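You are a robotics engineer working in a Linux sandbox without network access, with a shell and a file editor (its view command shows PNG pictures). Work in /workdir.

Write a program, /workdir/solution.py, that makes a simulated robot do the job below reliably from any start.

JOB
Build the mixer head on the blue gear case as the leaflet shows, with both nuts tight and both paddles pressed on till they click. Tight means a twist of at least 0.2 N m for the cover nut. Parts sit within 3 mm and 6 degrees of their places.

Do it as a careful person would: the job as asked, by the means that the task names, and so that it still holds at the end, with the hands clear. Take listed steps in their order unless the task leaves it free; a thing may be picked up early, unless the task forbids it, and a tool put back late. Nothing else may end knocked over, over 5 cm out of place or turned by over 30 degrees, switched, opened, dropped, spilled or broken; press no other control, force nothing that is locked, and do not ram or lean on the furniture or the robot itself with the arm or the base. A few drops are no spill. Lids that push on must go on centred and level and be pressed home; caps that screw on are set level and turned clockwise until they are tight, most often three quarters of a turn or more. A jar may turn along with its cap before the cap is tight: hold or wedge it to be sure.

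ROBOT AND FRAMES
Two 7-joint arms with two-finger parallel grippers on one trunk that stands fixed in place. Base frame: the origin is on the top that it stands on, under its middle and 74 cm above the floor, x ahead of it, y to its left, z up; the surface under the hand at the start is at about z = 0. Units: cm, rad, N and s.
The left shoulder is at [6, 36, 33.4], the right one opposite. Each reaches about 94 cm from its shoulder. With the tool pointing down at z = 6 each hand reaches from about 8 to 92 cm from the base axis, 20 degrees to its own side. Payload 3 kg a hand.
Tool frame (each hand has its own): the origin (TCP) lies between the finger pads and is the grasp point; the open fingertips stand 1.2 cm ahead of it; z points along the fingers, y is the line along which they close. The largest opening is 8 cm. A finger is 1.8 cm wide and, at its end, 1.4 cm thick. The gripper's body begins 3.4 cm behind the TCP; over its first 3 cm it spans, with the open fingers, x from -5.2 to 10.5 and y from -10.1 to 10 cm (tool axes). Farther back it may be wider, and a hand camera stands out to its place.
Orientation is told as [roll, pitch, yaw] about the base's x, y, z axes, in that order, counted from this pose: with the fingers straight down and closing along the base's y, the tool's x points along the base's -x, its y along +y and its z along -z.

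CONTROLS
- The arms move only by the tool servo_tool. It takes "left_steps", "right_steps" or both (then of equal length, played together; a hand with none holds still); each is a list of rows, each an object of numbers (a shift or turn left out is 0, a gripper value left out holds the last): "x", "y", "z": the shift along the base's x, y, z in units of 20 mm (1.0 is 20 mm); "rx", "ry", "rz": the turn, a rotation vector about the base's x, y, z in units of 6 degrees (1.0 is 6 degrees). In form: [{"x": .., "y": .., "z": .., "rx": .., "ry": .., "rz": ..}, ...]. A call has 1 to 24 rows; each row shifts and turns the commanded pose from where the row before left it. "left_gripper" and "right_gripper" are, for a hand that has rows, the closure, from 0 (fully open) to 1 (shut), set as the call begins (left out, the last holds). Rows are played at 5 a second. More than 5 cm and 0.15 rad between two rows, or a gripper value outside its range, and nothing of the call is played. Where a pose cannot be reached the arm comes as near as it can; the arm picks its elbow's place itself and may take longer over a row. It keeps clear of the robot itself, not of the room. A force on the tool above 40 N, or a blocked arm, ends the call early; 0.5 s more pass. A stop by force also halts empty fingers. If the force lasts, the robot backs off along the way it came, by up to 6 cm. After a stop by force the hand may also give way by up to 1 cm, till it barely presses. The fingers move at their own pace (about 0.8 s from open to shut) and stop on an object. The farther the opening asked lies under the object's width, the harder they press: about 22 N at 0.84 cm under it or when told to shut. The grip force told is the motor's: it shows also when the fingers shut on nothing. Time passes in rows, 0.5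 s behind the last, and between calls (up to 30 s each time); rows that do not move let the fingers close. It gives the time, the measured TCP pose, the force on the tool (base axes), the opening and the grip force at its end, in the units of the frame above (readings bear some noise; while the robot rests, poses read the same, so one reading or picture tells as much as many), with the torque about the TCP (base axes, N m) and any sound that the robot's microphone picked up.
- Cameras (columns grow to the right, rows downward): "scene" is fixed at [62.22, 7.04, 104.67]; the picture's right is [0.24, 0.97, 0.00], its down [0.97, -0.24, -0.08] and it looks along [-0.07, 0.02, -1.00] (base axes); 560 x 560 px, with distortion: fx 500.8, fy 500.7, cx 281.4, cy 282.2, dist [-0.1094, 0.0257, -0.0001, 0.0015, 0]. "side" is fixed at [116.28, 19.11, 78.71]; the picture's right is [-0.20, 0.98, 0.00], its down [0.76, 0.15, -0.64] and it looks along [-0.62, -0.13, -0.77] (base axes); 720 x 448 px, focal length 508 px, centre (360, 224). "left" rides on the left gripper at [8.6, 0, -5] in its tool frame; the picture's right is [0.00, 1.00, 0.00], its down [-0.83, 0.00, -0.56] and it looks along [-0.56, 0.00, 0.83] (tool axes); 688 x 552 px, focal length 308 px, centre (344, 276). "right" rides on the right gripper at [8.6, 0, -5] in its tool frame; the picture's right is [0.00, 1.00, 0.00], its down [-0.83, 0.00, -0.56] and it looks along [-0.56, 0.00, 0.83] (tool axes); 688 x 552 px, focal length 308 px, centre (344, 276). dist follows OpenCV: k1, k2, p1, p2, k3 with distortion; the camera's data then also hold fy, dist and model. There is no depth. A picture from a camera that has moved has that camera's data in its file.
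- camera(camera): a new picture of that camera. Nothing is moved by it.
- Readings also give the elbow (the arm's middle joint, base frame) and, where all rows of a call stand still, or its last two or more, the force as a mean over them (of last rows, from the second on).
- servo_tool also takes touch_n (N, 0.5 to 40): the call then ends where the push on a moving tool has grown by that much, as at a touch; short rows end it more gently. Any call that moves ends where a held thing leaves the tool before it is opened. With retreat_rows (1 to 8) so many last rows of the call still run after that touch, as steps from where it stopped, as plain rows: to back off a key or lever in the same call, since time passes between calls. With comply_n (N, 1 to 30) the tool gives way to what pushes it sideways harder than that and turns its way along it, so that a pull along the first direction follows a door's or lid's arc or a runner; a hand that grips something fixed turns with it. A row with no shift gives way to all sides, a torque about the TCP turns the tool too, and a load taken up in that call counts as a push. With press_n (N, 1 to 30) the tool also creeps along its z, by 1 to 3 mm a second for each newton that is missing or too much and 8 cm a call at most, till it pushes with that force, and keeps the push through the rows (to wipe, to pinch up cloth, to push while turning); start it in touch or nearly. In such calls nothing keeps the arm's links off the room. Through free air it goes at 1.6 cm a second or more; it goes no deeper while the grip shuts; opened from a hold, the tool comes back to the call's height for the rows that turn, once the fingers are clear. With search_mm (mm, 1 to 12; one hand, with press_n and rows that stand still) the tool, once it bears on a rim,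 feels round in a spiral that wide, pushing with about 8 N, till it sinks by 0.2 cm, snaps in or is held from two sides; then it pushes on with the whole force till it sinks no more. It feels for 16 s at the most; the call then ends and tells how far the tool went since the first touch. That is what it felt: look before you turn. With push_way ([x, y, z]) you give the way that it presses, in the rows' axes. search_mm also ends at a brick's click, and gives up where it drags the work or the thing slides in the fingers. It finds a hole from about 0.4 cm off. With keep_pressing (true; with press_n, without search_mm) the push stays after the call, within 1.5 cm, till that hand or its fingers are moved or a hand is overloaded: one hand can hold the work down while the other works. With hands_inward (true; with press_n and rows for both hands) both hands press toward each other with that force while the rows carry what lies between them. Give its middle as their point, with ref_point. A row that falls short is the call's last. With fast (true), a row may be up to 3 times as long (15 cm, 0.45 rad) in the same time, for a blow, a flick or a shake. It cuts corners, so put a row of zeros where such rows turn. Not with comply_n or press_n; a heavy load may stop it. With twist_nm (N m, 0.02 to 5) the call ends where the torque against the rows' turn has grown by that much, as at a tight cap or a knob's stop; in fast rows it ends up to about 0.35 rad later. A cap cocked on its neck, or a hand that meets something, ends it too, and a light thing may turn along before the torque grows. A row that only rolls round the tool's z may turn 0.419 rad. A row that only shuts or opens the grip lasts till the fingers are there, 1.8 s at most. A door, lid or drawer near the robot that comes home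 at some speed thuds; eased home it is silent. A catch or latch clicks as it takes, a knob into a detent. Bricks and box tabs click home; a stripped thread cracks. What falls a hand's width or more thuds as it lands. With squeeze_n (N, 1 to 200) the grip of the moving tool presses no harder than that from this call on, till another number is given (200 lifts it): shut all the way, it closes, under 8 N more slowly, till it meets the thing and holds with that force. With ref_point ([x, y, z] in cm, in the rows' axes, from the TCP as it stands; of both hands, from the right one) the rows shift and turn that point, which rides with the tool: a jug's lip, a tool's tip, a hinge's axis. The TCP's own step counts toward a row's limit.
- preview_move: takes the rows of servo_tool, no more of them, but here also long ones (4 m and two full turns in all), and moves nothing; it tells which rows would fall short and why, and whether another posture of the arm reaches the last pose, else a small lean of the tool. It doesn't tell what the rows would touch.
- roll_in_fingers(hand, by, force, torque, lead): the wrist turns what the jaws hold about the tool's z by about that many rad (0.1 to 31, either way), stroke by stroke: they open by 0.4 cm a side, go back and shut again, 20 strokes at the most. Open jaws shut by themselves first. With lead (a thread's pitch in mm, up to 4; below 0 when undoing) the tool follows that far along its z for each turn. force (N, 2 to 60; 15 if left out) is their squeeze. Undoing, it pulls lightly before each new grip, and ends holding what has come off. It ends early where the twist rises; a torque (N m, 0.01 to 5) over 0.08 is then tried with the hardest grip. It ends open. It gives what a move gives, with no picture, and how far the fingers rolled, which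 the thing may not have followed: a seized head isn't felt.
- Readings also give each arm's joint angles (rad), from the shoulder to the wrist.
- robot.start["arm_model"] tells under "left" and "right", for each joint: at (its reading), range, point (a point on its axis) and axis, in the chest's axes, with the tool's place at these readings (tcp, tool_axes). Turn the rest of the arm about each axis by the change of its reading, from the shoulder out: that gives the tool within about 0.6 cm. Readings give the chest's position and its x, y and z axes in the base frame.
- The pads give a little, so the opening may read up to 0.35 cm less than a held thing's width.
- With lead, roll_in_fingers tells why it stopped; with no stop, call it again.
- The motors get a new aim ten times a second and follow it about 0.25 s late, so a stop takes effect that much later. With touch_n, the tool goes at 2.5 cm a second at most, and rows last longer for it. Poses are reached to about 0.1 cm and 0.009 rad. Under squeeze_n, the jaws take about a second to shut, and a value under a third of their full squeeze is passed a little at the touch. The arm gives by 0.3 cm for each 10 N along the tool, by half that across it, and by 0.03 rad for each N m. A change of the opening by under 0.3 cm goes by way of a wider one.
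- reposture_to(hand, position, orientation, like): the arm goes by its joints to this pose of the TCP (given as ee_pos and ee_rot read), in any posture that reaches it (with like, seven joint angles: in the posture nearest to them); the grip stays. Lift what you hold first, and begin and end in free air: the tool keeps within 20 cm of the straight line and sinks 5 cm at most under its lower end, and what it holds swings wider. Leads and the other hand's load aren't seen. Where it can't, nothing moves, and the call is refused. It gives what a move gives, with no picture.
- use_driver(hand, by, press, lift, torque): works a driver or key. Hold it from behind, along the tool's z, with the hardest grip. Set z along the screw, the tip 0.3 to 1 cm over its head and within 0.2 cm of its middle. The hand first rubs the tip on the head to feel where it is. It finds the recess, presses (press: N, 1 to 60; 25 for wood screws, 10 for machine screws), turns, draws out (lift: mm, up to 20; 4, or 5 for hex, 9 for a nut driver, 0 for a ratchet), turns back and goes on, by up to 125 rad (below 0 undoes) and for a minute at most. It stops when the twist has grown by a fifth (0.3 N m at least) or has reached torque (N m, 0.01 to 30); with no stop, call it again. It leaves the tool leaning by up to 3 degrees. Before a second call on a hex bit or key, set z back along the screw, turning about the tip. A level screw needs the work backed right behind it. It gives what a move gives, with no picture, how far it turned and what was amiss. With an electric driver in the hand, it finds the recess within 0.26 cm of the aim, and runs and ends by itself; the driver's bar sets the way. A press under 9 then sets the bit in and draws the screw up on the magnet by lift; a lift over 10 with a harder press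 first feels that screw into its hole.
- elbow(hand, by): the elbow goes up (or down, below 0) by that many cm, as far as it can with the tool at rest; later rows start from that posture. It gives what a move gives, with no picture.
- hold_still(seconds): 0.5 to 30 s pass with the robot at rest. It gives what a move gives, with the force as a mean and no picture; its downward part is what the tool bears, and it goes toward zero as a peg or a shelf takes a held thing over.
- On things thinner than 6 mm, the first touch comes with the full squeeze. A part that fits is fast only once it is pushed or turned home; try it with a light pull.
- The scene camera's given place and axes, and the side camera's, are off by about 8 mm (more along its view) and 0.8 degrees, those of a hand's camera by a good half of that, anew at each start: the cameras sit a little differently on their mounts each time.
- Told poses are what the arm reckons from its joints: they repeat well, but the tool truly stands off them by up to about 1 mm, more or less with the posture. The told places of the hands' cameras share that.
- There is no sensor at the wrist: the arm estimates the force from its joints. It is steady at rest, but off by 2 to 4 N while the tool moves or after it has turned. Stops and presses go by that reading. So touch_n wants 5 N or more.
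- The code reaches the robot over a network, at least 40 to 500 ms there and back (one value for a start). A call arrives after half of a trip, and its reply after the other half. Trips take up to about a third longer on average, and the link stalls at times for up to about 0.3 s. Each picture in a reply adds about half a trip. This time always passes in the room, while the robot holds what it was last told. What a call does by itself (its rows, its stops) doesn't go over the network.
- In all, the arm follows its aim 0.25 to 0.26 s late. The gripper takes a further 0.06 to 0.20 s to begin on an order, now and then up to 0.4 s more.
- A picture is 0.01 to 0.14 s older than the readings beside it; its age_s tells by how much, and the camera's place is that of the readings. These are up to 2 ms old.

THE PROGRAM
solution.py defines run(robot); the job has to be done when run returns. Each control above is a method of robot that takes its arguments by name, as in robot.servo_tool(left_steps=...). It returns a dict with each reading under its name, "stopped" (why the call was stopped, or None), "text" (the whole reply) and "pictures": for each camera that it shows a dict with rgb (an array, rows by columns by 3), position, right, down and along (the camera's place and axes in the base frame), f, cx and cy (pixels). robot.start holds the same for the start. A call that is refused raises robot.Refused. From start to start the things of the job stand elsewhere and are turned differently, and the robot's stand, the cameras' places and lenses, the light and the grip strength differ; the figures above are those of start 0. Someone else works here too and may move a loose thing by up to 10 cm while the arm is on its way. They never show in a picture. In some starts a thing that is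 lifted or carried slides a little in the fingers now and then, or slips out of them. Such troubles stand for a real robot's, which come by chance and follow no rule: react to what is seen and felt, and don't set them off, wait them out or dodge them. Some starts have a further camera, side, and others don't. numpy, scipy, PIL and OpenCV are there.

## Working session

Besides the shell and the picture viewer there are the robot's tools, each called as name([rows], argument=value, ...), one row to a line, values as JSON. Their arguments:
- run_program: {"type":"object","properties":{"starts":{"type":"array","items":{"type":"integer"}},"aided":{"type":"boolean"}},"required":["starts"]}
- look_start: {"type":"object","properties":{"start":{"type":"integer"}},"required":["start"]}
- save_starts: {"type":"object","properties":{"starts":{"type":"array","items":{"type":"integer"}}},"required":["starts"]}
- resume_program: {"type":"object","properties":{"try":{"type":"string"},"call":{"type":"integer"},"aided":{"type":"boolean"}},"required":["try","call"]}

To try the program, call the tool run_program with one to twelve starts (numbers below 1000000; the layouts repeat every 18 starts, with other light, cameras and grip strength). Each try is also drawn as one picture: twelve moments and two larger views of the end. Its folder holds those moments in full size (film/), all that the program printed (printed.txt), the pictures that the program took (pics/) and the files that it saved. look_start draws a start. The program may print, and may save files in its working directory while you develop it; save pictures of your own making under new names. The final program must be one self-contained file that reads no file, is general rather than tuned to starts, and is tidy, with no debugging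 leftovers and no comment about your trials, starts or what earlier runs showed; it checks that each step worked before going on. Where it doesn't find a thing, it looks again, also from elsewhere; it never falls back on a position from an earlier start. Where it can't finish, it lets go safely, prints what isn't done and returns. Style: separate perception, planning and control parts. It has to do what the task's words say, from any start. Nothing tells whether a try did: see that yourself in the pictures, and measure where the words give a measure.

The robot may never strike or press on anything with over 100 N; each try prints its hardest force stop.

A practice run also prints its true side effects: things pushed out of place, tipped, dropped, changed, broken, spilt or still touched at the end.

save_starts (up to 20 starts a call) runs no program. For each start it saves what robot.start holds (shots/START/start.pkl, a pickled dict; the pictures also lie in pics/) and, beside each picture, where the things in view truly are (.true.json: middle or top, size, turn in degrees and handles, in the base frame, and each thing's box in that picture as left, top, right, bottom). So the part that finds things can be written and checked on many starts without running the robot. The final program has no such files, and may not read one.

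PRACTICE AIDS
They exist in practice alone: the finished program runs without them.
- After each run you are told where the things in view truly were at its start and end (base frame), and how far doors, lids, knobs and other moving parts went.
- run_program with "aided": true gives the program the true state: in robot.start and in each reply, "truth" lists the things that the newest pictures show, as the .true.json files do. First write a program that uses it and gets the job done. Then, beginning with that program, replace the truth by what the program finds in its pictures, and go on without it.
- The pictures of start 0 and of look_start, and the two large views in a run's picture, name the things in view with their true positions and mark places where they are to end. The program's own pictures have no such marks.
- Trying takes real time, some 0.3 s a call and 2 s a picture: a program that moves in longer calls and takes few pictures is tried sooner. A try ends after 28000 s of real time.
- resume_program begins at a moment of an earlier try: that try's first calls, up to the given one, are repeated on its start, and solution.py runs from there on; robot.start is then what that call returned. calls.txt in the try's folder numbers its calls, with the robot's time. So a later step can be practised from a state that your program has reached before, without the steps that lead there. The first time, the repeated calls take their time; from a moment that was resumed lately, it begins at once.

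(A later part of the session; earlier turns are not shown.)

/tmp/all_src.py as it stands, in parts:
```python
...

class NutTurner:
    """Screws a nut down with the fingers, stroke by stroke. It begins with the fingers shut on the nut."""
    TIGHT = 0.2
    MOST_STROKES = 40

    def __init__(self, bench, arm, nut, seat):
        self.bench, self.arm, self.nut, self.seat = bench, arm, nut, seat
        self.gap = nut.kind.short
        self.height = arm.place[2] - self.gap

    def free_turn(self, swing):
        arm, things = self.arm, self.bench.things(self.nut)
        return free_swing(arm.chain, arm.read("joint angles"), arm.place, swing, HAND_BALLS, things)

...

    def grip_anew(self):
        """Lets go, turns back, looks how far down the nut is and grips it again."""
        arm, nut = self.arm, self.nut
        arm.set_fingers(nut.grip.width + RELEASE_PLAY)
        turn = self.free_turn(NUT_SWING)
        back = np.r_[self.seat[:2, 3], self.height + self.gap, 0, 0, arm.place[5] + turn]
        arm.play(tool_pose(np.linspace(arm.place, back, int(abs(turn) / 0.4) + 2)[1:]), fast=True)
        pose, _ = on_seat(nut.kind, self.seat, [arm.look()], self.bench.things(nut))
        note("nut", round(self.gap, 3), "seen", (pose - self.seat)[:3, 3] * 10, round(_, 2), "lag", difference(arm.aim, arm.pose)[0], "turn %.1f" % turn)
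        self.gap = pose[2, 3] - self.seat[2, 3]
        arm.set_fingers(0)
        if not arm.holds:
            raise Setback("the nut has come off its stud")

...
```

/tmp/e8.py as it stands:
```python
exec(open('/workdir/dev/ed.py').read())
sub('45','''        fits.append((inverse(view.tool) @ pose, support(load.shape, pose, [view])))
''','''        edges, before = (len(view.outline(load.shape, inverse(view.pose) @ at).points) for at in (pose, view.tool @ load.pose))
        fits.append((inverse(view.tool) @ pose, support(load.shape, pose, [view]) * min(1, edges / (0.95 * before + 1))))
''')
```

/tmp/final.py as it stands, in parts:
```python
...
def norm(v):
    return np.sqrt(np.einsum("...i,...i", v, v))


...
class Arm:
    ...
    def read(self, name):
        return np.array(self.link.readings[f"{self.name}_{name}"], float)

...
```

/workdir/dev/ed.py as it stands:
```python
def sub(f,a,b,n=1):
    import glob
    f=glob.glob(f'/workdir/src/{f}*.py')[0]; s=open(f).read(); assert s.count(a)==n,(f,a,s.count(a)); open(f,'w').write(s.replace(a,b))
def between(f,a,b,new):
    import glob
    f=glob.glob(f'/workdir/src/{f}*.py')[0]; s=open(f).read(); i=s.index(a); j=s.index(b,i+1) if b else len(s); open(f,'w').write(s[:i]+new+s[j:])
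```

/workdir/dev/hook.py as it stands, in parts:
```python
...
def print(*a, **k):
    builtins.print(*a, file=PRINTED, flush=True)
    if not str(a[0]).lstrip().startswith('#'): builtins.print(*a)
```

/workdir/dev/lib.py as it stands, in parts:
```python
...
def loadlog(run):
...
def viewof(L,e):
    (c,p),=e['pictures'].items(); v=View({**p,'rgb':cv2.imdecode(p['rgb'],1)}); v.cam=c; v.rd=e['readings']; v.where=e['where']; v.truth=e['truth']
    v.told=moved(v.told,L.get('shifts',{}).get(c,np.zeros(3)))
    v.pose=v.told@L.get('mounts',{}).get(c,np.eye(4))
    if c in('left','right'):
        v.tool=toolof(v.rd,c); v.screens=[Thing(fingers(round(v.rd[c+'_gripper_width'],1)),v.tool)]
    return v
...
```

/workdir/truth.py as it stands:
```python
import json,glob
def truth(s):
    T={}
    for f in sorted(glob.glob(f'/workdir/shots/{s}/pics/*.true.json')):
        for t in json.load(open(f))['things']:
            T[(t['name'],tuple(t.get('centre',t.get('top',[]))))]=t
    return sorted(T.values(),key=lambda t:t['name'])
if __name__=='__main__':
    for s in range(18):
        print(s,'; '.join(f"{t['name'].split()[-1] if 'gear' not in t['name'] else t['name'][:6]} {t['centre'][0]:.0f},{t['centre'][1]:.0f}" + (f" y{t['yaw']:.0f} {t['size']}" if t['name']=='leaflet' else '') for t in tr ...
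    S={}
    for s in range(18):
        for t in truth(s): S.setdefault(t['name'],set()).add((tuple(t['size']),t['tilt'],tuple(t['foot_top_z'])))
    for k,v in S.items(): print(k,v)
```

run_program(starts=[216,217,218,219,220,221,222,223])

```text
start 216: the program ran to its end; ended at 769 s after 456 calls; force stops 0; side effects: none; picture: runs/039_start216/film.png
truly, at the start (base frame, cm): sun gear middle [56.6, 16.8, 1.8], turned 18.0 degrees; bronze bush middle [63.0, 18.3, 0.8], turned -138.0 degrees; planet gear middle [77.2, 25.8, 2.8], turned -145.0 degrees; shaft seal middle [36.0, 8.5, 0.5], turned -81.0 degrees; bronze bush middle [67.7, 17.6, 0.8], turned 46.0 degrees; planet gear middle [81.1, 17.3, 2.8], turned 110.0 degrees; shaft seal middle [54.0, -17.9, 0.5], turned -88.0 degrees; sealing ring middle [80.6, 2.9, 0.4], turned -19.0 degrees; gear cover middle [39.8, -3.3, 1.1], turned 180.0 degrees; cover nut middle [54.1, 7.6, 0.9], turned -131.0 degrees; mixing paddle middle [24.5, 13.8, 3.6], turned -143.0 degrees; cover nut middle [31.4, -17.7, 0.9], turned 167.0 degrees; mixing paddle middle [25.6, -2.3, 3.6], turned -2.0 degrees; leaflet middle [63.6, -31.6, 13.3], turned 180.0 degrees
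truly, at the end (base frame, cm): sun gear middle [59.0, -2.0, 5.1], turned 0.0 degrees; bronze bush middle [55.8, -2.0, 3.8], turned -126.0 degrees; planet gear middle [62.1, -2.0, 6.1], turned -101.0 degrees; shaft seal middle [55.8, -2.0, 6.3], turned -47.0 degrees; bronze bush middle [62.2, -2.0, 3.8], turned 11.0 degrees; planet gear middle [55.8, -2.0, 6.1], turned 33.0 degrees; shaft seal middle [62.2, -2.0, 6.3], turned -21.0 degrees; sealing ring middle [59.0, -2.0, 4.6], turned -19.0 degrees; gear cover middle [58.9, -1.9, 6.1], turned 180.0 degrees; cover nut middle [59.0, 2.4, 6.7], turned -19.0 degrees; mixing paddle middle [62.1, -2.0, 10.8], turned -168.0 degrees; cover nut middle [59.0, -6.4, 6.7], turned -113.0 degrees; mixing paddle middle [55.8, -2.0, 10.8], turned 12.0 degrees
The mixer head is built.

start 217: the program ran to its end; ended at 1018 s after 575 calls; force stops 0; side effects: none; picture: runs/039_start217/film.png
truly, at the start (base frame, cm): sun gear middle [85.0, 10.3, 1.8], turned -165.0 degrees; bronze bush middle [67.6, -17.5, 0.8], turned 38.0 degrees; planet gear middle [78.1, -5.1, 2.8], turned 176.0 degrees; shaft seal middle [11.2, 12.3, 0.5], turned 132.0 degrees; bronze bush middle [44.0, 12.0, 0.8], turned -52.0 degrees; planet gear middle [76.6, 2.5, 2.8], turned -39.0 degrees; shaft seal middle [1.7, -8.3, 0.5], turned -46.0 degrees; sealing ring middle [61.8, 13.9, 0.4], turned -63.0 degrees; gear cover middle [26.3, -8.4, 1.1], turned 179.0 degrees; cover nut middle [31.1, 6.4, 0.9], turned 42.0 degrees; mixing paddle middle [22.0, 13.0, 3.6], turned 31.0 degrees; cover nut middle [29.5, 23.4, 0.9], turned -26.0 degrees; mixing paddle middle [37.9, 7.5, 3.6], turned -133.0 degrees; leaflet middle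 [54.2, -32.6, 13.3], turned -179.0 degrees
truly, at the end (base frame, cm): sun gear middle [49.0, -2.0, 5.1], turned 180.0 degrees; bronze bush middle [52.2, -2.0, 3.8], turned 114.0 degrees; planet gear middle [45.9, -2.0, 6.1], turned 124.0 degrees; shaft seal middle [52.3, -2.0, 6.3], turned 143.0 degrees; bronze bush middle [45.8, -2.0, 3.8], turned -149.0 degrees; planet gear middle [52.3, -2.0, 6.1], turned 11.0 degrees; shaft seal middle [45.9, -2.0, 6.3], turned -69.0 degrees; sealing ring middle [49.0, -1.9, 4.6], turned -119.0 degrees; gear cover middle [49.1, -2.1, 6.1], turned 180.0 degrees; cover nut middle [49.0, -6.4, 6.7], turned 93.0 degrees; mixing paddle middle [52.3, -2.0, 10.8], turned 13.0 degrees; cover nut middle [49.0, 2.4, 6.7], turned 79.0 degrees; mixing paddle middle [45.9, -2.0, 10.8], turned -167.0 degrees
Setback: the right arm didn't get through (stopped in row 16 (right hand): the held thing left the tool; the commanded pose is now the measured one).
The mixer head is built.

start 218: the program ran to its end; ended at 1092 s after 531 calls; force stops 0; side effects: none; picture: runs/039_start218/film.png
truly, at the start (base frame, cm): sun gear middle [30.4, -6.0, 1.8], turned 127.0 degrees; bronze bush middle [19.7, -24.3, 0.8], turned 140.0 degrees; planet gear middle [8.2, -7.1, 2.8], turned 161.0 degrees; shaft seal middle [68.0, -20.5, 0.5], turned 148.0 degrees; bronze bush middle [19.6, 1.8, 0.8], turned -89.0 degrees; planet gear middle [20.9, -3.8, 2.8], turned -35.0 degrees; shaft seal middle [57.3, -13.4, 0.5], turned 161.0 degrees; sealing ring middle [7.8, 20.5, 0.4], turned 118.0 degrees; gear cover middle [59.2, 3.5, 1.1], turned -7.0 degrees; cover nut middle [66.0, -10.5, 0.9], turned 3.0 degrees;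 mixing paddle middle [53.4, -9.7, 3.6], turned -154.0 degrees; cover nut middle [56.2, 14.6, 0.9], turned 162.0 degrees; mixing paddle middle [47.9, -16.8, 3.6], turned 113.0 degrees; leaflet middle [43.6, 28.8, 13.3], turned 3.0 degrees; paddle holder middle [76.0, 0.0, 1.2], turned 0.0 degrees
truly, at the end (base frame, cm): sun gear middle [41.0, 2.0, 5.1], turned 90.0 degrees; bronze bush middle [37.8, 2.0, 3.8], turned -136.0 degrees; planet gear middle [37.9, 2.0, 6.1], turned -147.0 degrees; shaft seal middle [44.3, 2.0, 6.3], turned 80.0 degrees; bronze bush middle [44.2, 2.0, 3.8], turned -33.0 degrees; planet gear middle [44.2, 2.0, 6.1], turned 11.0 degrees; shaft seal middle [37.8, 2.0, 6.3], turned -165.0 degrees; sealing ring middle [41.0, 2.0, 4.6], turned 84.0 degrees; gear cover middle [41.1, 1.9, 6.1], turned 0.0 degrees; cover nut middle [41.0, 6.4, 6.7], turned -120.0 degrees; mixing paddle middle [44.2, 2.0, 10.8], turned -170.0 degrees; cover nut middle [41.0, -2.4, 6.7], turned 112.0 degrees; mixing paddle middle [37.9, 2.0, 10.8], turned -169.0 degrees
The mixer head is built.

start 219: the program ran to its end; ended at 955 s after 544 calls; force stops 0; side effects: none; picture: runs/039_start219/film.png
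truly, at the start (base frame, cm): sun gear middle [10.5, 9.5, 1.8], turned 7.0 degrees; bronze bush middle [24.6, -15.6, 0.8], turned 108.0 degrees; planet gear middle [27.1, -3.8, 2.8], turned 71.0 degrees; shaft seal middle [16.0, -16.5, 0.5], turned -163.0 degrees; bronze bush middle [24.4, -24.8, 0.8], turned -163.0 degrees; planet gear middle [32.9, 5.0, 2.8], turned -117.0 degrees; shaft seal middle [49.8, -5.3, 0.5], turned 49.0 degrees; sealing ring middle [31.7, 25.1, 0.4], turned 0.0 degrees; gear cover middle [58.6, -20.9, 1.1], turned -31.0 degrees; cover nut middle [72.2, -26.9, 0.9], turned 130.0 degrees; mixing paddle middle [51.0, -49.7, 3.6], turned 105.0 degrees; cover nut middle [62.5, -43.8, 0.9], turned 126.0 degrees; mixing paddle middle [56.7, -27.7, 1.1], turned -30.0 degrees; leaflet middle [62.9, 2.5, 13.3], turned -46.0 degrees; paddle holder middle [48.7, -40.0, 1.2], turned -35.0 degrees
truly, at the end (base frame, cm): sun gear middle [37.5, -13.4, 5.1], turned 45.0 degrees; bronze bush middle [35.2, -11.1, 3.8], turned 45.0 degrees; planet gear middle [39.7, -15.6, 6.1], turned 56.0 degrees; shaft seal middle [35.2, -11.1, 6.3], turned -129.0 degrees; bronze bush middle [39.7, -15.7, 3.8], turned 157.0 degrees; planet gear middle [35.2, -11.1, 6.1], turned 147.0 degrees; shaft seal middle [39.7, -15.6, 6.3], turned 105.0 degrees; sealing ring middle [37.5, -13.4, 4.6], turned -158.0 degrees; gear cover middle [37.5, -13.3, 6.1], turned -45.0 degrees; cover nut middle [40.6, -10.3, 6.7], turned -86.0 degrees; mixing paddle middle [35.2, -11.1, 10.8], turned 146.0 degrees; cover nut middle [34.4, -16.5, 6.7], turned -25.0 degrees; mixing paddle middle [39.7, -15.6, 10.8], turned -35.0 degrees
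The mixer head is built.

start 220: the program ran to its end; ended at 1257 s after 700 calls; force stops 0; side effects: none; picture: runs/039_start220/film.png
truly, at the start (base frame, cm): sun gear middle [81.3, 2.7, 1.8], turned 102.0 degrees; bronze bush middle [49.2, 19.0, 0.8], turned 167.0 degrees; planet gear middle [93.4, 18.2, 2.8], turned -179.0 degrees; shaft seal middle [38.4, 20.8, 0.5], turned 99.0 degrees; bronze bush middle [71.1, -5.7, 0.8], turned 126.0 degrees; planet gear middle [68.9, 14.5, 2.8], turned 15.0 degrees; shaft seal middle [28.4, -11.1, 0.5], turned 94.0 degrees; sealing ring middle [84.3, -26.4, 0.4], turned -11.0 degrees; gear cover middle [40.6, -8.2, 1.1], turned -92.0 degrees; cover nut middle [49.8, 5.5, 0.9], turned 27.0 degrees; mixing paddle middle [16.3, 11.1, 3.6], turned -95.0 degrees; cover nut middle [28.1, -0.7, 0.9], turned -177.0 degrees; mixing paddle middle [21.2, 5.3, 4.8], turned -160.0 degrees; leaflet middle [48.6, -26.8, 13.3], turned 179.0 degrees
truly, at the end (base frame, cm): sun gear middle [59.0, -2.0, 5.1], turned 89.0 degrees; bronze bush middle [62.2, -2.0, 3.8], turned -101.0 degrees; planet gear middle [55.8, -2.1, 6.1], turned -78.0 degrees; shaft seal middle [55.8, -2.0, 6.3], turned 155.0 degrees; bronze bush middle [55.8, -2.0, 3.8], turned 113.0 degrees; planet gear middle [62.2, -2.0, 6.1], turned 80.0 degrees; shaft seal middle [62.2, -2.0, 6.3], turned 151.0 degrees; sealing ring middle [59.0, -2.1, 4.6], turned 89.0 degrees; gear cover middle [59.0, -2.1, 6.1], turned -179.0 degrees; cover nut middle [59.0, 2.4, 6.7], turned 121.0 degrees; mixing paddle middle [55.8, -2.1, 10.8], turned -167.0 degrees; cover nut middle [59.0, -6.4, 6.7], turned 168.0 degrees; mixing paddle middle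 [62.2, -2.0, 10.8], turned -169.0 degrees
Setback: the left arm didn't get through (stopped in row 11 (left hand): the held thing left the tool; the commanded pose is now the measured one).
Setback: the cover nut has slid in the fingers.
Setback: the left arm didn't get through (stopped in row 13 (left hand): the held thing left the tool; the commanded pose is now the measured one).
The mixer head is built.

start 221: the program ran to its end; ended at 1158 s after 620 calls; force stops 0; side effects: none; picture: runs/039_start221/film.png
truly, at the start (base frame, cm): sun gear middle [31.9, -11.2, 1.8], turned -18.0 degrees; bronze bush middle [40.8, -12.4, 0.8], turned 46.0 degrees; planet gear middle [7.6, -4.9, 2.8], turned 111.0 degrees; shaft seal middle [75.4, -11.9, 0.5], turned -140.0 degrees; bronze bush middle [21.8, -15.6, 0.8], turned -157.0 degrees; planet gear middle [25.3, -9.9, 2.8], turned 70.0 degrees; shaft seal middle [46.9, -17.2, 0.5], turned -39.0 degrees; sealing ring middle [15.6, 13.8, 0.4], turned -156.0 degrees; gear cover middle [62.9, 2.9, 1.1], turned 48.0 degrees; cover nut middle [38.6, -17.4, 0.9], turned 91.0 degrees; mixing paddle middle [86.0, 5.1, 3.6], turned -84.0 degrees; cover nut middle [65.1, -16.0, 0.9], turned 92.0 degrees; mixing paddle middle [57.1, -11.0, 3.6], turned -132.0 degrees; leaflet middle [48.9, 31.1, 13.3], turned -5.0 degrees
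truly, at the end (base frame, cm): sun gear middle [46.0, 2.0, 5.1], turned 0.0 degrees; bronze bush middle [49.2, 2.0, 3.8], turned 12.0 degrees; planet gear middle [42.8, 2.0, 6.1], turned 146.0 degrees; shaft seal middle [42.8, 2.0, 6.3], turned -162.0 degrees; bronze bush middle [42.8, 2.0, 3.8], turned -179.0 degrees; planet gear middle [49.2, 2.0, 6.1], turned 12.0 degrees; shaft seal middle [49.3, 2.0, 6.3], turned -95.0 degrees; sealing ring middle [46.1, 2.0, 4.6], turned -167.0 degrees; gear cover middle [46.1, 1.9, 6.1], turned 0.0 degrees; cover nut middle [46.0, -2.4, 6.7], turned -3.0 degrees; mixing paddle middle [42.8, 2.0, 10.8], turned 11.0 degrees; cover nut middle [46.0, 6.4, 6.7], turned 125.0 degrees; mixing paddle middle [49.2, 2.0, 10.8], turned -168.0 degrees
Setback: the left arm didn't get through (stopped in row 13 (left hand): the held thing left the tool; the commanded pose is now the measured one).
Setback: the cover nut isn't where it was.
Setback: the left arm didn't get through (stopped in row 7 (left hand): the held thing left the tool; the commanded pose is now the measured one).
The mixer head is built.

start 222: the program ran to its end; ended at 1007 s after 597 calls; force stops 0; side effects: none; picture: runs/039_start222/film.png
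truly, at the start (base frame, cm): sun gear middle [53.7, -14.8, 1.8], turned 116.0 degrees; bronze bush middle [62.4, 12.0, 0.8], turned 175.0 degrees; planet gear middle [81.6, 18.1, 2.8], turned -125.0 degrees; shaft seal middle [38.1, -16.3, 0.5], turned 9.0 degrees; bronze bush middle [57.2, 14.0, 0.8], turned 69.0 degrees; planet gear middle [72.5, 6.3, 2.8], turned 60.0 degrees; shaft seal middle [62.1, 3.8, 0.5], turned 89.0 degrees; sealing ring middle [83.5, -0.7, 0.4], turned 3.0 degrees; gear cover middle [26.0, -12.8, 1.1], turned 178.0 degrees; cover nut middle [30.3, 19.1, 0.9], turned -67.0 degrees; mixing paddle middle [7.8, -17.4, 3.6], turned 91.0 degrees; cover nut middle [36.8, 4.1, 0.9], turned 33.0 degrees; mixing paddle middle [28.1, 6.0, 3.6], turned 106.0 degrees; leaflet middle [51.0, -32.7, 13.3], turned 179.0 degrees
truly, at the end (base frame, cm): sun gear middle [49.0, -2.0, 5.1], turned 90.0 degrees; bronze bush middle [52.2, -2.0, 3.8], turned -137.0 degrees; planet gear middle [52.2, -2.1, 6.1], turned -124.0 degrees; shaft seal middle [45.8, -2.0, 6.3], turned 87.0 degrees; bronze bush middle [45.8, -2.0, 3.8], turned 56.0 degrees; planet gear middle [45.9, -2.0, 6.1], turned 11.0 degrees; shaft seal middle [52.2, -2.1, 6.3], turned 89.0 degrees; sealing ring middle [49.0, -2.0, 4.6], turned 4.0 degrees; gear cover middle [49.1, -2.1, 6.1], turned 180.0 degrees; cover nut middle [49.0, 2.4, 6.7], turned 100.0 degrees; mixing paddle middle [45.9, -2.0, 10.8], turned 11.0 degrees; cover nut middle [49.0, -6.4, 6.7], turned -56.0 degrees; mixing paddle middle [52.2, -2.1, 10.8], turned -169.0 degrees
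Setback: the sealing ring isn't where it was.
Setback: the cover nut has slid in the fingers.
Setback: the mixing paddle has slid in the fingers.
The mixer head is built.

start 223: the program ran to its end; ended at 812 s after 465 calls; force stops 0; side effects: none; picture: runs/039_start223/film.png
truly, at the start (base frame, cm): sun gear middle [48.4, -14.4, 1.8], turned -168.0 degrees; bronze bush middle [34.4, 8.7, 0.8], turned 21.0 degrees; planet gear middle [44.0, -25.4, 2.8], turned -43.0 degrees; shaft seal middle [68.1, -22.0, 0.5], turned 55.0 degrees; bronze bush middle [42.1, 14.9, 0.8], turned 66.0 degrees; planet gear middle [32.1, -4.9, 2.8], turned 11.0 degrees; shaft seal middle [60.7, -15.7, 0.5], turned 8.0 degrees; sealing ring middle [17.6, 11.0, 0.4], turned -48.0 degrees; gear cover middle [68.4, 11.1, 1.1], turned 128.0 degrees; cover nut middle [52.8, -8.8, 0.9], turned -168.0 degrees; mixing paddle middle [55.0, -15.9, 3.6], turned -116.0 degrees; cover nut middle [68.0, -1.8, 0.9], turned -32.0 degrees; mixing paddle middle [77.9, -15.5, 3.6], turned -29.0 degrees; leaflet middle [54.9, 33.4, 13.3], turned 0.0 degrees; paddle holder middle [86.0, 0.0, 1.2], turned 0.0 degrees
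truly, at the end (base frame, cm): sun gear middle [51.0, 2.0, 5.1], turned -90.0 degrees; bronze bush middle [54.2, 2.0, 3.8], turned 27.0 degrees; planet gear middle [47.9, 2.0, 6.1], turned -56.0 degrees; shaft seal middle [54.3, 2.0, 6.3], turned -1.0 degrees; bronze bush middle [47.8, 2.0, 3.8], turned -13.0 degrees; planet gear middle [54.2, 2.0, 6.1], turned -34.0 degrees; shaft seal middle [47.9, 2.0, 6.3], turned 31.0 degrees; sealing ring middle [51.0, 2.0, 4.6], turned -151.0 degrees; gear cover middle [51.1, 2.0, 6.1], turned 180.0 degrees; cover nut middle [51.0, -2.4, 6.7], turned -44.0 degrees; mixing paddle middle [54.2, 2.0, 10.8], turned -169.0 degrees; cover nut middle [51.0, 6.4, 6.7], turned 83.0 degrees; mixing paddle middle [47.9, 2.0, 10.8], turned 11.0 degrees
Setback: the bronze bush isn't where it was.
The mixer head is built.
```

```bash
cd /workdir; ls -d runs/03[0-3]*; cat > /tmp/t.py <<'EOF'
exec(open('/workdir/dev/lib.py').read())
for d in sorted(glob.glob('/workdir/runs/03[2-3]*/log.seq'))[-8:]:
    L=loadlog(d.split('/')[-2])
    for i,e in enumerate(L['log']):
        r=e['readings']
        if 'tighten' in e['where'] and r.get('stopped'):
            h=[h for h in('left','right') if r[h+'_grip_force']>5][0]
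            print(d.split('/')[-2],i+1,r[h+'_grip_force'],r[h+'_moment'],L['log'][i-1]['readings'][h+'_moment'],r['stopped'][:110])
EOF
python3 /tmp/t.py
```

```text
runs/030_start16
runs/031_start17
runs/032_start100
runs/032_start101
runs/032_start102
runs/032_start103
runs/032_start104
runs/032_start105
runs/032_start106
runs/032_start107
runs/033_start108
runs/033_start109
runs/033_start110
runs/033_start111
runs/033_start112
runs/033_start113
runs/033_start114
runs/033_start116
033_start108 296 39.1 [0.16, 0.13, 0.08] [-0.08, -0.04, -0.11] stopped in row 2 (left hand): the torque grew by the amount asked; the commanded pose is now the measured one
033_start108 370 38.9 [-0.08, -0.01, -0.13] [-0.01, 0.43, -0.2] stopped in row 2 (left hand): the torque grew by the amount asked; the commanded pose is now the measured one
033_start109 427 36.6 [0.2, -0.02, -0.21] [-0.16, -0.24, -0.07] stopped in row 12 (right hand): the torque grew by the amount asked; the commanded pose is now the measured on
033_start109 511 37.6 [0.18, -0.02, -0.06] [-0.08, 0.24, -0.14] stopped in row 2 (left hand): the torque grew by the amount asked; the commanded pose is now the measured one
033_start110 372 24.6 [0.11, 0.03, 0.0] [0.03, -0.41, -0.3] stopped in row 3 (left hand): the torque grew by the amount asked; the commanded pose is now the measured one
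033_start110 466 24.5 [-0.11, -0.14, -0.14] [0.24, -0.19, 0.05] stopped in row 5 (left hand): the torque grew by the amount asked; the commanded pose is now the measured one
033_start111 524 41.0 [-0.26, -0.08, -0.21] [-0.11, -0.11, 0.15] stopped in row 2 (right hand): the torque grew by the amount asked; the commanded pose is now the measured one
033_start111 597 41.2 [-0.09, 0.05, -0.2] [-0.19, 0.07, -0.26] stopped in row 2 (right hand): the torque grew by the amount asked; the commanded pose is now the measured one
033_start112 362 31.4 [0.34, 0.27, -0.21] [-0.1, -0.19, -0.19] stopped in row 3 (left hand): the torque grew by the amount asked; the commanded pose is now the measured one
033_start112 444 30.9 [-0.27, -0.17, -0.23] [0.07, -0.04, -0.08] stopped in row 2 (left hand): the torque grew by the amount asked; the commanded pose is now the measured one
033_start113 325 35.4 [0.11, 0.05, -0.25] [0.03, 0.2, 0.33] stopped in row 3 (right hand): the torque grew by the amount asked; the commanded pose is now the measured one
033_start113 431 35.0 [0.11, 0.14, -0.19] [0.11, 0.13, 0.04] stopped in row 2 (left hand): the torque grew by the amount asked; the commanded pose is now the measured one
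033_start114 308 31.9 [-0.01, 0.15, -0.03] [-0.23, -0.13, -0.13] stopped in row 2 (right hand): the torque grew by the amount asked; the commanded pose is now the measured one
033_start114 388 32.2 [0.15, -0.05, -0.13] [-0.15, -0.07, -0.27] stopped in row 4 (right hand): the torque grew by the amount asked; the commanded pose is now the measured one
033_start116 320 34.7 [0.27, 0.22, -0.09] [-0.09, -0.24, 0.22] stopped in row 5 (right hand): the torque grew by the amount asked; the commanded pose is now the measured one
033_start116 400 35.0 [0.17, -0.01, -0.24] [-0.09, -0.02, -0.18] stopped in row 3 (right hand): the torque grew by the amount asked; the commanded pose is now the measured one
```

```bash
cd /workdir; ls dev; grep -l -i "twist\|torque" dev/* runs/*/printed.txt 2>/dev/null | head -30; cat > /tmp/t.py <<'EOF'
exec(open('/workdir/dev/lib.py').read())
for d in sorted(glob.glob('/workdir/runs/03[2-3]*/log.seq')):
    L=loadlog(d.split('/')[-2]); free=[];sl=[];g=[]; seq=[]
    for i,e in enumerate(L['log']):
        r=e['readings']; w=e['where']
        if 'turn' in w.replace('free_turn','').replace('NutTurner','') if isinstance(w,str) else 'turn' in w:
            h=[h for h in('left','right') if r[h+'_grip_force']>5]
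            if not h or r.get('stopped'): continue
            (sl if 'tighten' in w else free).append(r[h[0]+'_moment'][2]); g.append(r[h[0]+'_grip_force'])
            seq.append('%s%.2f'%('T' if 'tighten' in w else '',r[h[0]+'_moment'][2]))
        if 'grip_anew' in w and e['pictures'] and e['truth']:
            h=list(e['pictures'])[0]; p=np.array(r[h+'_ee_pos'])
            t=min([t for t in e['truth'] if t['name']=='cover nut'],key=lambda t:norm(p-t['centre']))
            seq.append('[%d %.1f]'%(t['yaw'],t['centre'][2]))
    print(d.split('/')[-2],'grip %.0f'%np.mean(g) if g else '',' '.join(seq))
EOF
python3 /tmp/t.py
```

```text
base0.py
base1.py
e1.py
e2.py
e3.py
e4.py
e5.py
e6.py
e7.py
e8.py
ed.py
h1.py
h2.py
held.py
hook.py
k1.py
lib.py
m1.py
m2.py
m3.py
m4.py
meas.py
mkresume.py
mount0.npy
n1.py
near.py
p201.py
path.py
pic.py
resume.pkl
resume.py
s1.py
show.sh
stress.py
stress2.py
sum.sh
t1.py
t10.py
t11.py
t2.py
t20.py
t21.py
t3.py
t4.py
t5.py
t6.py
t7.py
t8.py
t9.py
tri.py
unused.py
dev/e4.py
dev/e5.py
dev/e6.py
dev/e8.py
runs/006_start0/printed.txt
runs/007_start0/printed.txt
runs/010_start0/printed.txt
runs/010_start11/printed.txt
runs/010_start7/printed.txt
runs/010_start9/printed.txt
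runs/011_start9/printed.txt
runs/013_start7/printed.txt
032_start100 grip 34 -0.80 [33 7.4] -0.89 [111 7.3] -0.76 [-169 7.2] -0.66 [-91 7.1] -0.83 [-12 7.0] -0.66 [66 6.9] -0.59 -0.88 [145 6.8] -0.51 -0.66 [-70 6.7] -0.33 -0.63 [-72 6.7] T-0.47 T-0.63 [-73 6.7] T-0.52 T-0.67 [-74 6.7] -0.53 [166 7.4] -0.38 [-116 7.3] -0.73 [-36 7.2] -0.49 [43 7.1] -0.68 [122 7.0] -0.57 [-160 6.9] -0.50 -0.72 [-80 6.8] -0.36 -0.40 [67 6.7] -0.38 -0.38 [66 6.7] T-0.19 T-0.51 [64 6.7] T-0.33 T-0.43 [63 6.7]
032_start101 grip 35 -0.15 [-155 7.4] 0.02 [-77 7.3] -0.04 [3 7.2] -0.10 [82 7.1] -0.09 [161 7.0] -0.24 [-119 6.9] 0.09 -0.16 [-40 6.8] 0.05 0.01 [103 6.7] 0.11 0.07 [102 6.7] T0.28 T0.14 [101 6.7] T0.10 T0.07 [100 6.7] -0.41 [-12 7.4] -0.34 [67 7.3] -0.39 [146 7.2] -0.21 [-135 7.1] -0.21 [-57 7.0] -0.27 [22 6.9] -0.29 [101 6.8] -0.17 -0.26 [-108 6.7] -0.27 -0.05 [-109 6.7] T-0.26 T-0.09 [-111 6.7] T-0.22 T-0.26 [-112 6.7]
032_start102  
032_start103 grip 32 -0.14 [81 7.4] -0.16 [160 7.3] -0.08 [-122 7.2] -0.16 [-43 7.1] -0.16 [35 7.0] -0.07 [114 6.9] -0.01 [-167 6.8] -0.08 -0.12 [-15 6.7] T-0.02 T0.03 [-16 6.7] T-0.02 T-0.09 [-17 6.7] -0.03 [-108 7.4] -0.26 [-29 7.3] -0.24 [50 7.2] -0.13 [128 7.1] -0.24 [-154 7.0] -0.24 [-76 6.9] -0.33 [3 6.8] -0.11 -0.25 [154 6.7] -0.05 -0.34 [152 6.7] T-0.16 T-0.17 [151 6.7] T0.03 T-0.14 [150 6.7]
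032_start104 grip 26 0.43 [67 7.4] 0.31 [146 7.3] 0.34 [-135 7.2] 0.21 [-56 7.1] 0.44 [23 7.0] 0.39 [102 6.9] 0.03 0.39 [-179 6.8] 0.01 0.52 [-28 6.7] -0.02 0.59 [-30 6.7] T0.17 T0.31 [-31 6.7] T0.18 T0.23 [-32 6.7] T0.02 T0.33 [-33 6.7] -0.56 [-150 7.4] -0.53 [-70 7.3] -0.50 [8 7.2] -0.52 [87 7.1] -0.50 [165 7.0] -0.52 [-116 6.9] -0.52 [-37 6.8] -0.45 -0.41 [114 6.7] -0.49 -0.42 [112 6.7] T-0.32 T-0.33 [111 6.7] T-0.24 T-0.31 [110 6.7] T-0.38 T-0.37 [109 6.7]
032_start105 grip 23 0.28 [-37 7.4] 0.16 [43 7.3] 0.34 [122 7.2] 0.27 [-158 7.1] 0.27 [-79 7.0] 0.23 [0 6.9] 0.20 [80 6.8] 0.03 0.30 [-129 6.7] T0.15 T0.28 [-130 6.7] T0.11 T0.23 [-131 6.7] T0.14 T0.20 [-132 6.7] T-0.01 T0.30 [-133 6.7] 0.16 [135 7.4] 0.10 [-146 7.3] 0.27 [-67 7.2] 0.15 [13 7.1] 0.14 [93 7.0] 0.19 [172 6.9] 0.19 [-109 6.8] -0.02 0.24 [35 6.7] 0.00 0.31 [34 6.7] T0.11 T0.23 [33 6.7] T0.21 T0.35 [32 6.7] T0.10 T0.20 [31 6.7] T0.21 T0.48 [30 6.7]
032_start106 grip 36 -0.63 [-76 7.4] -0.75 [13 7.3] -0.74 [102 7.2] -0.76 [-169 7.1] -0.64 [-80 7.0] -0.70 [10 6.9] -0.68 [99 6.8] -0.76 [-171 6.7] -0.40 [173 6.7] T-0.49 [171 6.7] T-0.39 [170 6.7] 0.09 [47 7.4] 0.02 [126 7.3] -0.16 [-155 7.2] -0.02 [-76 7.1] -0.15 [3 7.0] 0.05 [82 6.9] -0.11 [161 6.8] 0.04 -0.01 [-55 6.7] 0.09 0.28 [-56 6.7] T0.12 T0.30 [-57 6.7] T0.05 T0.09 [-58 6.7]
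032_start107 grip 33 -0.22 [169 7.4] -0.13 [-113 7.3] -0.10 [-34 7.2] -0.11 [44 7.1] -0.10 [123 7.0] -0.26 [-159 6.9] -0.05 [-80 6.8] -0.04 -0.21 [61 6.7] -0.04 0.00 [59 6.7] T0.01 T-0.07 [58 6.7] T0.12 T-0.03 [57 6.7] -0.60 [134 7.4] -0.72 [-147 7.3] -0.66 [-68 7.2] -0.66 [13 7.1] -0.79 [92 7.0] -0.60 [171 6.9] -0.60 [-109 6.8] -0.59 -0.63 [36 6.7] T-0.31 T-0.38 [35 6.7] T-0.36 T-0.58 [34 6.7]
033_start108 grip 39 -0.13 [-61 7.4] -0.08 [18 7.3] 0.09 [97 7.2] 0.11 [176 7.1] -0.01 [-105 7.0] -0.04 [-25 6.9] -0.04 [54 6.8] -0.12 -0.06 [-167 6.7] 0.08 0.10 [-168 6.7] T0.34 T-0.08 [-169 6.7] -0.07 [82 7.4] -0.25 [162 7.3] -0.15 [-119 7.2] 0.03 [-40 7.1] -0.24 [39 7.0] -0.02 [118 6.9] -0.11 -0.24 [-163 6.8] -0.28 -0.15 [-15 6.7] -0.02 -0.11 [-17 6.7] T-0.12 T-0.29 [-18 6.7]
033_start109 grip 37 0.13 [-157 7.4] 0.01 [-79 7.3] 0.28 [0 7.2] 0.08 [79 7.1] 0.06 [158 7.0] 0.17 [-123 6.9] -0.13 0.09 [-43 6.8] 0.00 0.39 [100 6.7] T0.18 T0.43 [98 6.7] T0.18 T0.33 [97 6.7] -0.09 [-65 7.4] -0.13 [14 7.3] 0.02 [93 7.2] 0.02 [172 7.1] -0.04 [-109 7.0] -0.09 [-30 6.9] -0.24 -0.15 [49 6.8] -0.07 0.26 [-166 6.7] 0.23 0.23 [-168 6.7] T0.19 T0.19 [-169 6.7] T0.21 T0.32 [-170 6.7]
033_start110 grip 24 -0.51 [-14 7.4] -0.42 [66 7.3] -0.37 [148 7.2] -0.55 [-132 7.1] -0.50 [-55 7.0] -0.52 [29 6.9] -0.55 [106 6.8] -0.43 -0.31 [-116 6.7] -0.44 -0.49 [-117 6.7] T-0.31 T-0.48 [-118 6.7] T-0.35 T-0.39 [-119 6.7] T-0.22 T-0.40 [-120 6.7] T-0.35 T-0.41 [-121 6.7] T-0.05 T-0.30 -0.32 [-154 7.4] -0.24 [-75 7.3] -0.31 [5 7.2] -0.38 [85 7.1] -0.26 [163 7.0] -0.28 [-116 6.9] -0.28 -0.28 [-38 6.8] -0.30 -0.22 [112 6.7] -0.23 -0.24 [111 6.7] T-0.31 T-0.24 [110 6.7] T-0.25 T-0.40 [110 6.7] T-0.17 T-0.44 [109 6.7] T-0.26 T-0.23 [108 6.7] T-0.11 T-0.05 T0.05
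033_start111 grip 41 -0.21 [-72 7.4] 0.09 [7 7.3] -0.17 [86 7.2] -0.05 [165 7.1] -0.05 [-115 7.0] -0.09 [-37 6.9] 0.14 -0.13 [43 6.8] -0.04 0.00 [179 6.7] 0.12 -0.06 [177 6.7] T-0.03 T-0.04 [176 6.7] -0.22 [7 7.4] -0.57 [87 7.3] -0.37 [166 7.2] -0.44 [-115 7.1] -0.42 [-37 7.0] -0.26 [43 6.9] -0.39 [123 6.8] -0.31 0.04 [-102 6.7] 0.00 -0.18 [-103 6.7] T0.09 T-0.18 [-105 6.7]
033_start112 grip 31 -0.44 [157 7.4] -0.44 [-124 7.3] -0.30 [-46 7.2] -0.32 [33 7.1] -0.49 [112 7.0] -0.52 [-170 6.9] -0.42 [-91 6.8] -0.08 -0.40 [52 6.7] -0.13 -0.16 [50 6.7] T-0.11 T-0.09 [49 6.7] T-0.12 T-0.34 [48 6.7] -0.33 [-175 7.4] -0.33 [-96 7.3] -0.46 [-17 7.2] -0.32 [62 7.1] -0.36 [142 7.0] -0.45 [-140 6.9] -0.35 [-61 6.8] -0.24 -0.05 [87 6.7] 0.02 0.04 [86 6.7] T0.05 T-0.03 [84 6.7] T-0.17 T-0.05 [83 6.7]
033_start113 grip 35 -0.28 [-127 7.4] -0.29 [-48 7.3] -0.29 [30 7.2] -0.38 [109 7.1] -0.20 [-172 7.0] -0.27 [-93 6.9] 0.10 -0.23 [-15 6.8] 0.07 0.13 [124 6.7] 0.30 -0.01 [122 6.7] T0.26 T-0.05 [121 6.7] T0.24 T-0.07 [119 6.7] -0.25 [-67 7.4] -0.38 [12 7.3] -0.47 [91 7.2] -0.33 [169 7.1] -0.32 [-111 7.0] -0.19 [-33 6.9] -0.38 [47 6.8] -0.20 -0.19 [-172 6.7] -0.19 -0.32 [-174 6.7] T-0.19 T-0.21 [-175 6.7] T-0.09 T-0.27 [-176 6.7]
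033_start114 grip 32 -0.12 [138 7.4] -0.24 [-143 7.3] -0.14 [-65 7.2] -0.24 [14 7.1] -0.07 [93 7.0] -0.18 [172 6.9] -0.13 [-110 6.8] -0.07 0.11 [38 6.7] 0.08 -0.15 [36 6.7] T0.04 T0.02 [35 6.7] T0.18 T0.01 [34 6.7] -0.14 [16 7.4] -0.09 [95 7.3] -0.20 [174 7.2] -0.08 [-107 7.1] -0.20 [-28 7.0] -0.08 [51 6.9] -0.20 [130 6.8] -0.22 0.05 [-86 6.7] 0.14 -0.03 [-88 6.7] T-0.04 T0.18 [-89 6.7] T0.13 T0.01 [-90 6.7]
033_start116 grip 35 0.21 [77 7.4] 0.07 [157 7.3] 0.10 [-123 7.2] 0.01 [-43 7.1] 0.09 [36 7.0] 0.01 [115 6.9] 0.00 [-165 6.8] 0.26 0.29 [-23 6.7] T0.33 T0.30 [-25 6.7] T0.10 T0.19 [-26 6.7] -0.12 [-18 7.4] -0.10 [61 7.3] -0.12 [140 7.2] -0.11 [-141 7.1] -0.10 [-62 7.0] -0.04 [17 6.9] 0.01 -0.06 [96 6.8] -0.11 0.04 [-121 6.7] 0.09 0.16 [-122 6.7] T0.08 T0.10 [-124 6.7] T0.26 T-0.06 [-125 6.7]
```

```bash
cd /workdir; cat dev/e8.py dev/n1.py; for r in 013_start7 011_start9; do echo == $r; tail -45 runs/$r/printed.txt | cut -c1-220; done; ls runs | sed 's/_start.*//' | uniq -c | tr '\n' ' '
```

```text
def run(robot):
    link = Link(robot)
    arm = min([Arm(link, n) for n in ("left", "right")], key=lambda a: a.pose[2, 3])
    home = tool_pose([50.96, -2.42, 7.75, 0, 0, 0.8])
    def angle():
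        T = link.call("camera", camera=arm.name)["truth"]
        n = [t for t in T if t["name"] == "cover nut"]; key = [k for k in n[0] if "mid" in k or "cent" in k][0]
        n = min(n, key=lambda t: norm(np.array(t[key])[:2] - arm.pose[:2, 3]))
        return [v for k, v in n.items() if "turn" in k or "yaw" in k][0]
    def turn(by, rate, about=None, **k):
        s = arm.aim
        r = arm.play([moved(s, turn=-rate * (i + 1) * Z, about=about) for i in range(round(by / rate))], **k)
        if r["stopped"]: arm.aim = arm.pose
    def report(tag, a=True):
        print("RES", tag, a and angle(), arm.read("contact_force") @ arm.pose[:3, :3], arm.read("moment")[2], arm.opening, arm.read("grip_force"),
              (arm.pose - home)[:3, 3] @ arm.pose[:3, :3])
    def to(p):
        if arm.play(arm.eased([arm.place, arm.chain.place_of(p)], 1))["stopped"]: arm.aim = arm.pose
    def undo():
        arm.set_fingers(2.85); to(home); arm.set_fingers(0); turn(-0.6, -0.1); arm.set_fingers(2.85); print("RES   undone", angle()); to(home)
    undo()
    for i in range(8):
        arm.set_fingers(0); turn(0.6, 0.03 if i % 2 else 0.1); report("stroke"); arm.set_fingers(2.85); to(home)
    for i in range(3):
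        arm.set_fingers(0); s = arm.aim
        arm.play([moved(s, turn=-(0.04 * k + 0.03 * (k % 2)) * Z) for k in range(1, 25)]); report("jerks"); arm.set_fingers(2.85); to(home)
    for i in range(2):
        arm.set_fingers(0); link.call("roll_in_fingers", hand=arm.name, by=1.0, force=60, torque=0.6); arm.aim = arm.pose; report("roll"); to(home)
    for dy in (0.5, -0.5, 0.9, -0.9):
        arm.set_fingers(0); to(moved(home, dy * home[:3, 1])); turn(0.6, 0.05, home[:3, 3]); report("side %s" % dy)
        to(moved(home, turn=-0.6 * Z)); arm.set_fingers(2.85); to(home)
    print("RES", angle(), " " * 2500)
exec(open('/workdir/dev/lib.py').read())
for r in sys.argv[1:]:
    L=loadlog(r); print('==',r); prev=None; out=[]; tot=0; last=''
    for i,e in enumerate(L['log']):
        rd=e['readings']; w=e['where']
        if e['pictures'] and ('screw_on' in w or prev is not None or ('line_up' in w and any(l and l[0]=='cover nut' for l in e['state']['loads'].values()))):
            h=list(e['pictures'])[0]
            n=sorted([t for t in e['truth'] if t['name']=='cover nut'],key=lambda t:norm(np.array(t['centre'])[:2]-rd[h+'_ee_pos'][:2]))
            if n and norm(np.array(n[0]['centre'])[:2]-rd[h+'_ee_pos'][:2])<2:
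                y=n[0]['yaw']
                if prev is not None: d=(prev-y+30)%360-30; tot+=d; out.append(f'{last}>{d:.0f}')
                prev=y
            else: out.append(last+'>?')
            if 'inspect' in w or 'line_up' not in w and 'screw_on' not in w: print('#%d'%i,'g%.0f'%g,' '.join(out),'total',tot); prev=None; out=[]; tot=0
        elif w[-2:]==['turn','play']:
            h='left' if 'left_steps' in e['args'] else 'right'
            t=-sum(s['rz'] for s in e['args'][h+'_steps'])*6; g=rd[h+'_grip_force']
            last=('T' if 'tighten' in w else '')+'%.0f'%t+('(%.2f%s)'%(rd[h+'_moment'][2],'*' if rd['stopped'] else '') if 'tighten' in w else '')
== 013_start7
76.0
RES squeeze 3 5.5 0.07 26.0
RES squeeze 3 4.7 -0.09 23.0
RES squeeze 6 5.2 -0.07 21.0
RES squeeze 10 9.8 -0.13 19.0
RES squeeze 15 13.1 -0.14 17.0
RES squeeze 20 16.2 -0.02 16.0
RES squeeze 20 17.3 -0.04 15.0
RES squeeze 30 25.9 -0.01 12.0
RES squeeze 200 44.9 0.08 4.0
RES squeeze 200 44.9 0.28 3.0
   #65 STOP stopped in row 3 (right hand): the torque grew by the amount asked; the commanded pose is now the measured one []
RES trig 0 0.05 (True, np.float64(-0.113))
   #69 STOP stopped in row 1 (right hand): the torque grew by the amount asked; the commanded pose is now the measured one []
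RES trig 0 0.05 (True, np.float64(0.002))
   #73 STOP stopped in row 5 (right hand): the torque grew by the amount asked; the commanded pose is now the measured one []
RES trig 0 0.1 (True, np.float64(-0.154))
   #77 STOP stopped in row 2 (right hand): the torque grew by the amount asked; the commanded pose is now the measured one []
RES trig 0 0.1 (True, np.float64(-0.023))
   #82 STOP stopped in row 9 (right hand): the torque grew by the amount asked; the commanded pose is now the measured one []
RES trig 1 0.3 (True, np.float64(-0.414))
   #87 STOP stopped in row 3 (right hand): the torque grew by the amount asked; the commanded pose is now the measured one []
RES trig 1 0.35 (True, np.float64(-0.028))
   #92 STOP stopped in row 10 (right hand): the torque grew by the amount asked; the commanded pose is now the measured one []
RES trig 1 0.4 (True, np.float64(-0.426))
   #97 STOP stopped in row 3 (right hand): the torque grew by the amount asked; the commanded pose is now the measured one []
RES trig 1 0.45 (True, np.float64(-0.074))
RES trig 1 0.5 (False, np.float64(-0.579))
RES trig 1 0.55 (False, np.float64(-0.586))
RES trig 1 0.6 (False, np.float64(-0.577))
RES trig 1 0.7 (False, np.float64(-0.577))
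RES -2.0                                                                                                                                                                                                                    
calls 118 pics 12 clock 686.5 real 221 in calls 220
== 011_start9
   #3 STOP stopped in row 2 (left hand): the torque grew by the amount asked; the commanded pose is now the measured one []
RES open 0.02 True turned 0.009 -0.12 -0.01
   #6 STOP stopped in row 2 (left hand): the torque grew by the amount asked; the commanded pose is now the measured one []
RES open 0.04 True turned 0.021 -0.01 0.09
RES open 0.07 False turned 0.600 0.16 -0.14
   #12 STOP stopped in row 6 (left hand): the torque grew by the amount asked; the commanded pose is now the measured one []
RES open 0.1 True turned 0.201 -0.18 0.07
   #15 STOP stopped in row 8 (left hand): the torque grew by the amount asked; the commanded pose is now the measured one []
RES open 0.15 True turned 0.334 0.04 0.13
RES open 0.2 False turned 0.601 0.07 0.01
   #22 STOP stopped in row 4 (left hand): the torque grew by the amount asked; the commanded pose is now the measured one []
RES closed 0.1 True turned 0.133 -0.07 -0.01
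   #26 STOP stopped in row 4 (left hand): the torque grew by the amount asked; the commanded pose is now the measured one []
RES closed 0.15 True turned 0.155 -0.01 -0.07
   #30 STOP stopped in row 6 (left hand): the torque grew by the amount asked; the commanded pose is now the measured one []
RES closed 0.2 True turned 0.213 0.04 -0.13
   #34 STOP stopped in row 3 (left hand): the torque grew by the amount asked; the commanded pose is now the measured one []
RES closed 0.25 True turned 0.085 -0.25 0.14
RES closed 0.3 False turned 0.591 0.22 0.1
RES closed 0.35 False turned 0.599 0.05 0.17
RES closed 0.4 False turned 0.589 0.01 0.31
RES closed 0.45 False turned 0.584 -0.19 0.35
RES closed 0.5 False turned 0.597 0.03 0.25
RES closed 0.6 False turned 0.593 0.02 0.17
RES  3.56 [ 0.   -0.   -0.01]
RES  3.56 [ 0.   -0.   -1.01]
RES  3.56 [ 0.   -0.   -2.01]
calls 64 pics 0 clock 647.5 real 128 in calls 128
      1 002       1 003       1 004       1 005       1 006       1 007       1 008       9 009       4 010       1 011       1 012       1 013       1 014       1 015       1 016       1 017       1 018       1 019       1 020      12 021       8 022       8 023       8 024       1 025       1 026       1 027       1 028       1 029       1 030       1 031       8 032       8 033       8 034       1 035       8 036       8 037       8 038       8 039 
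```

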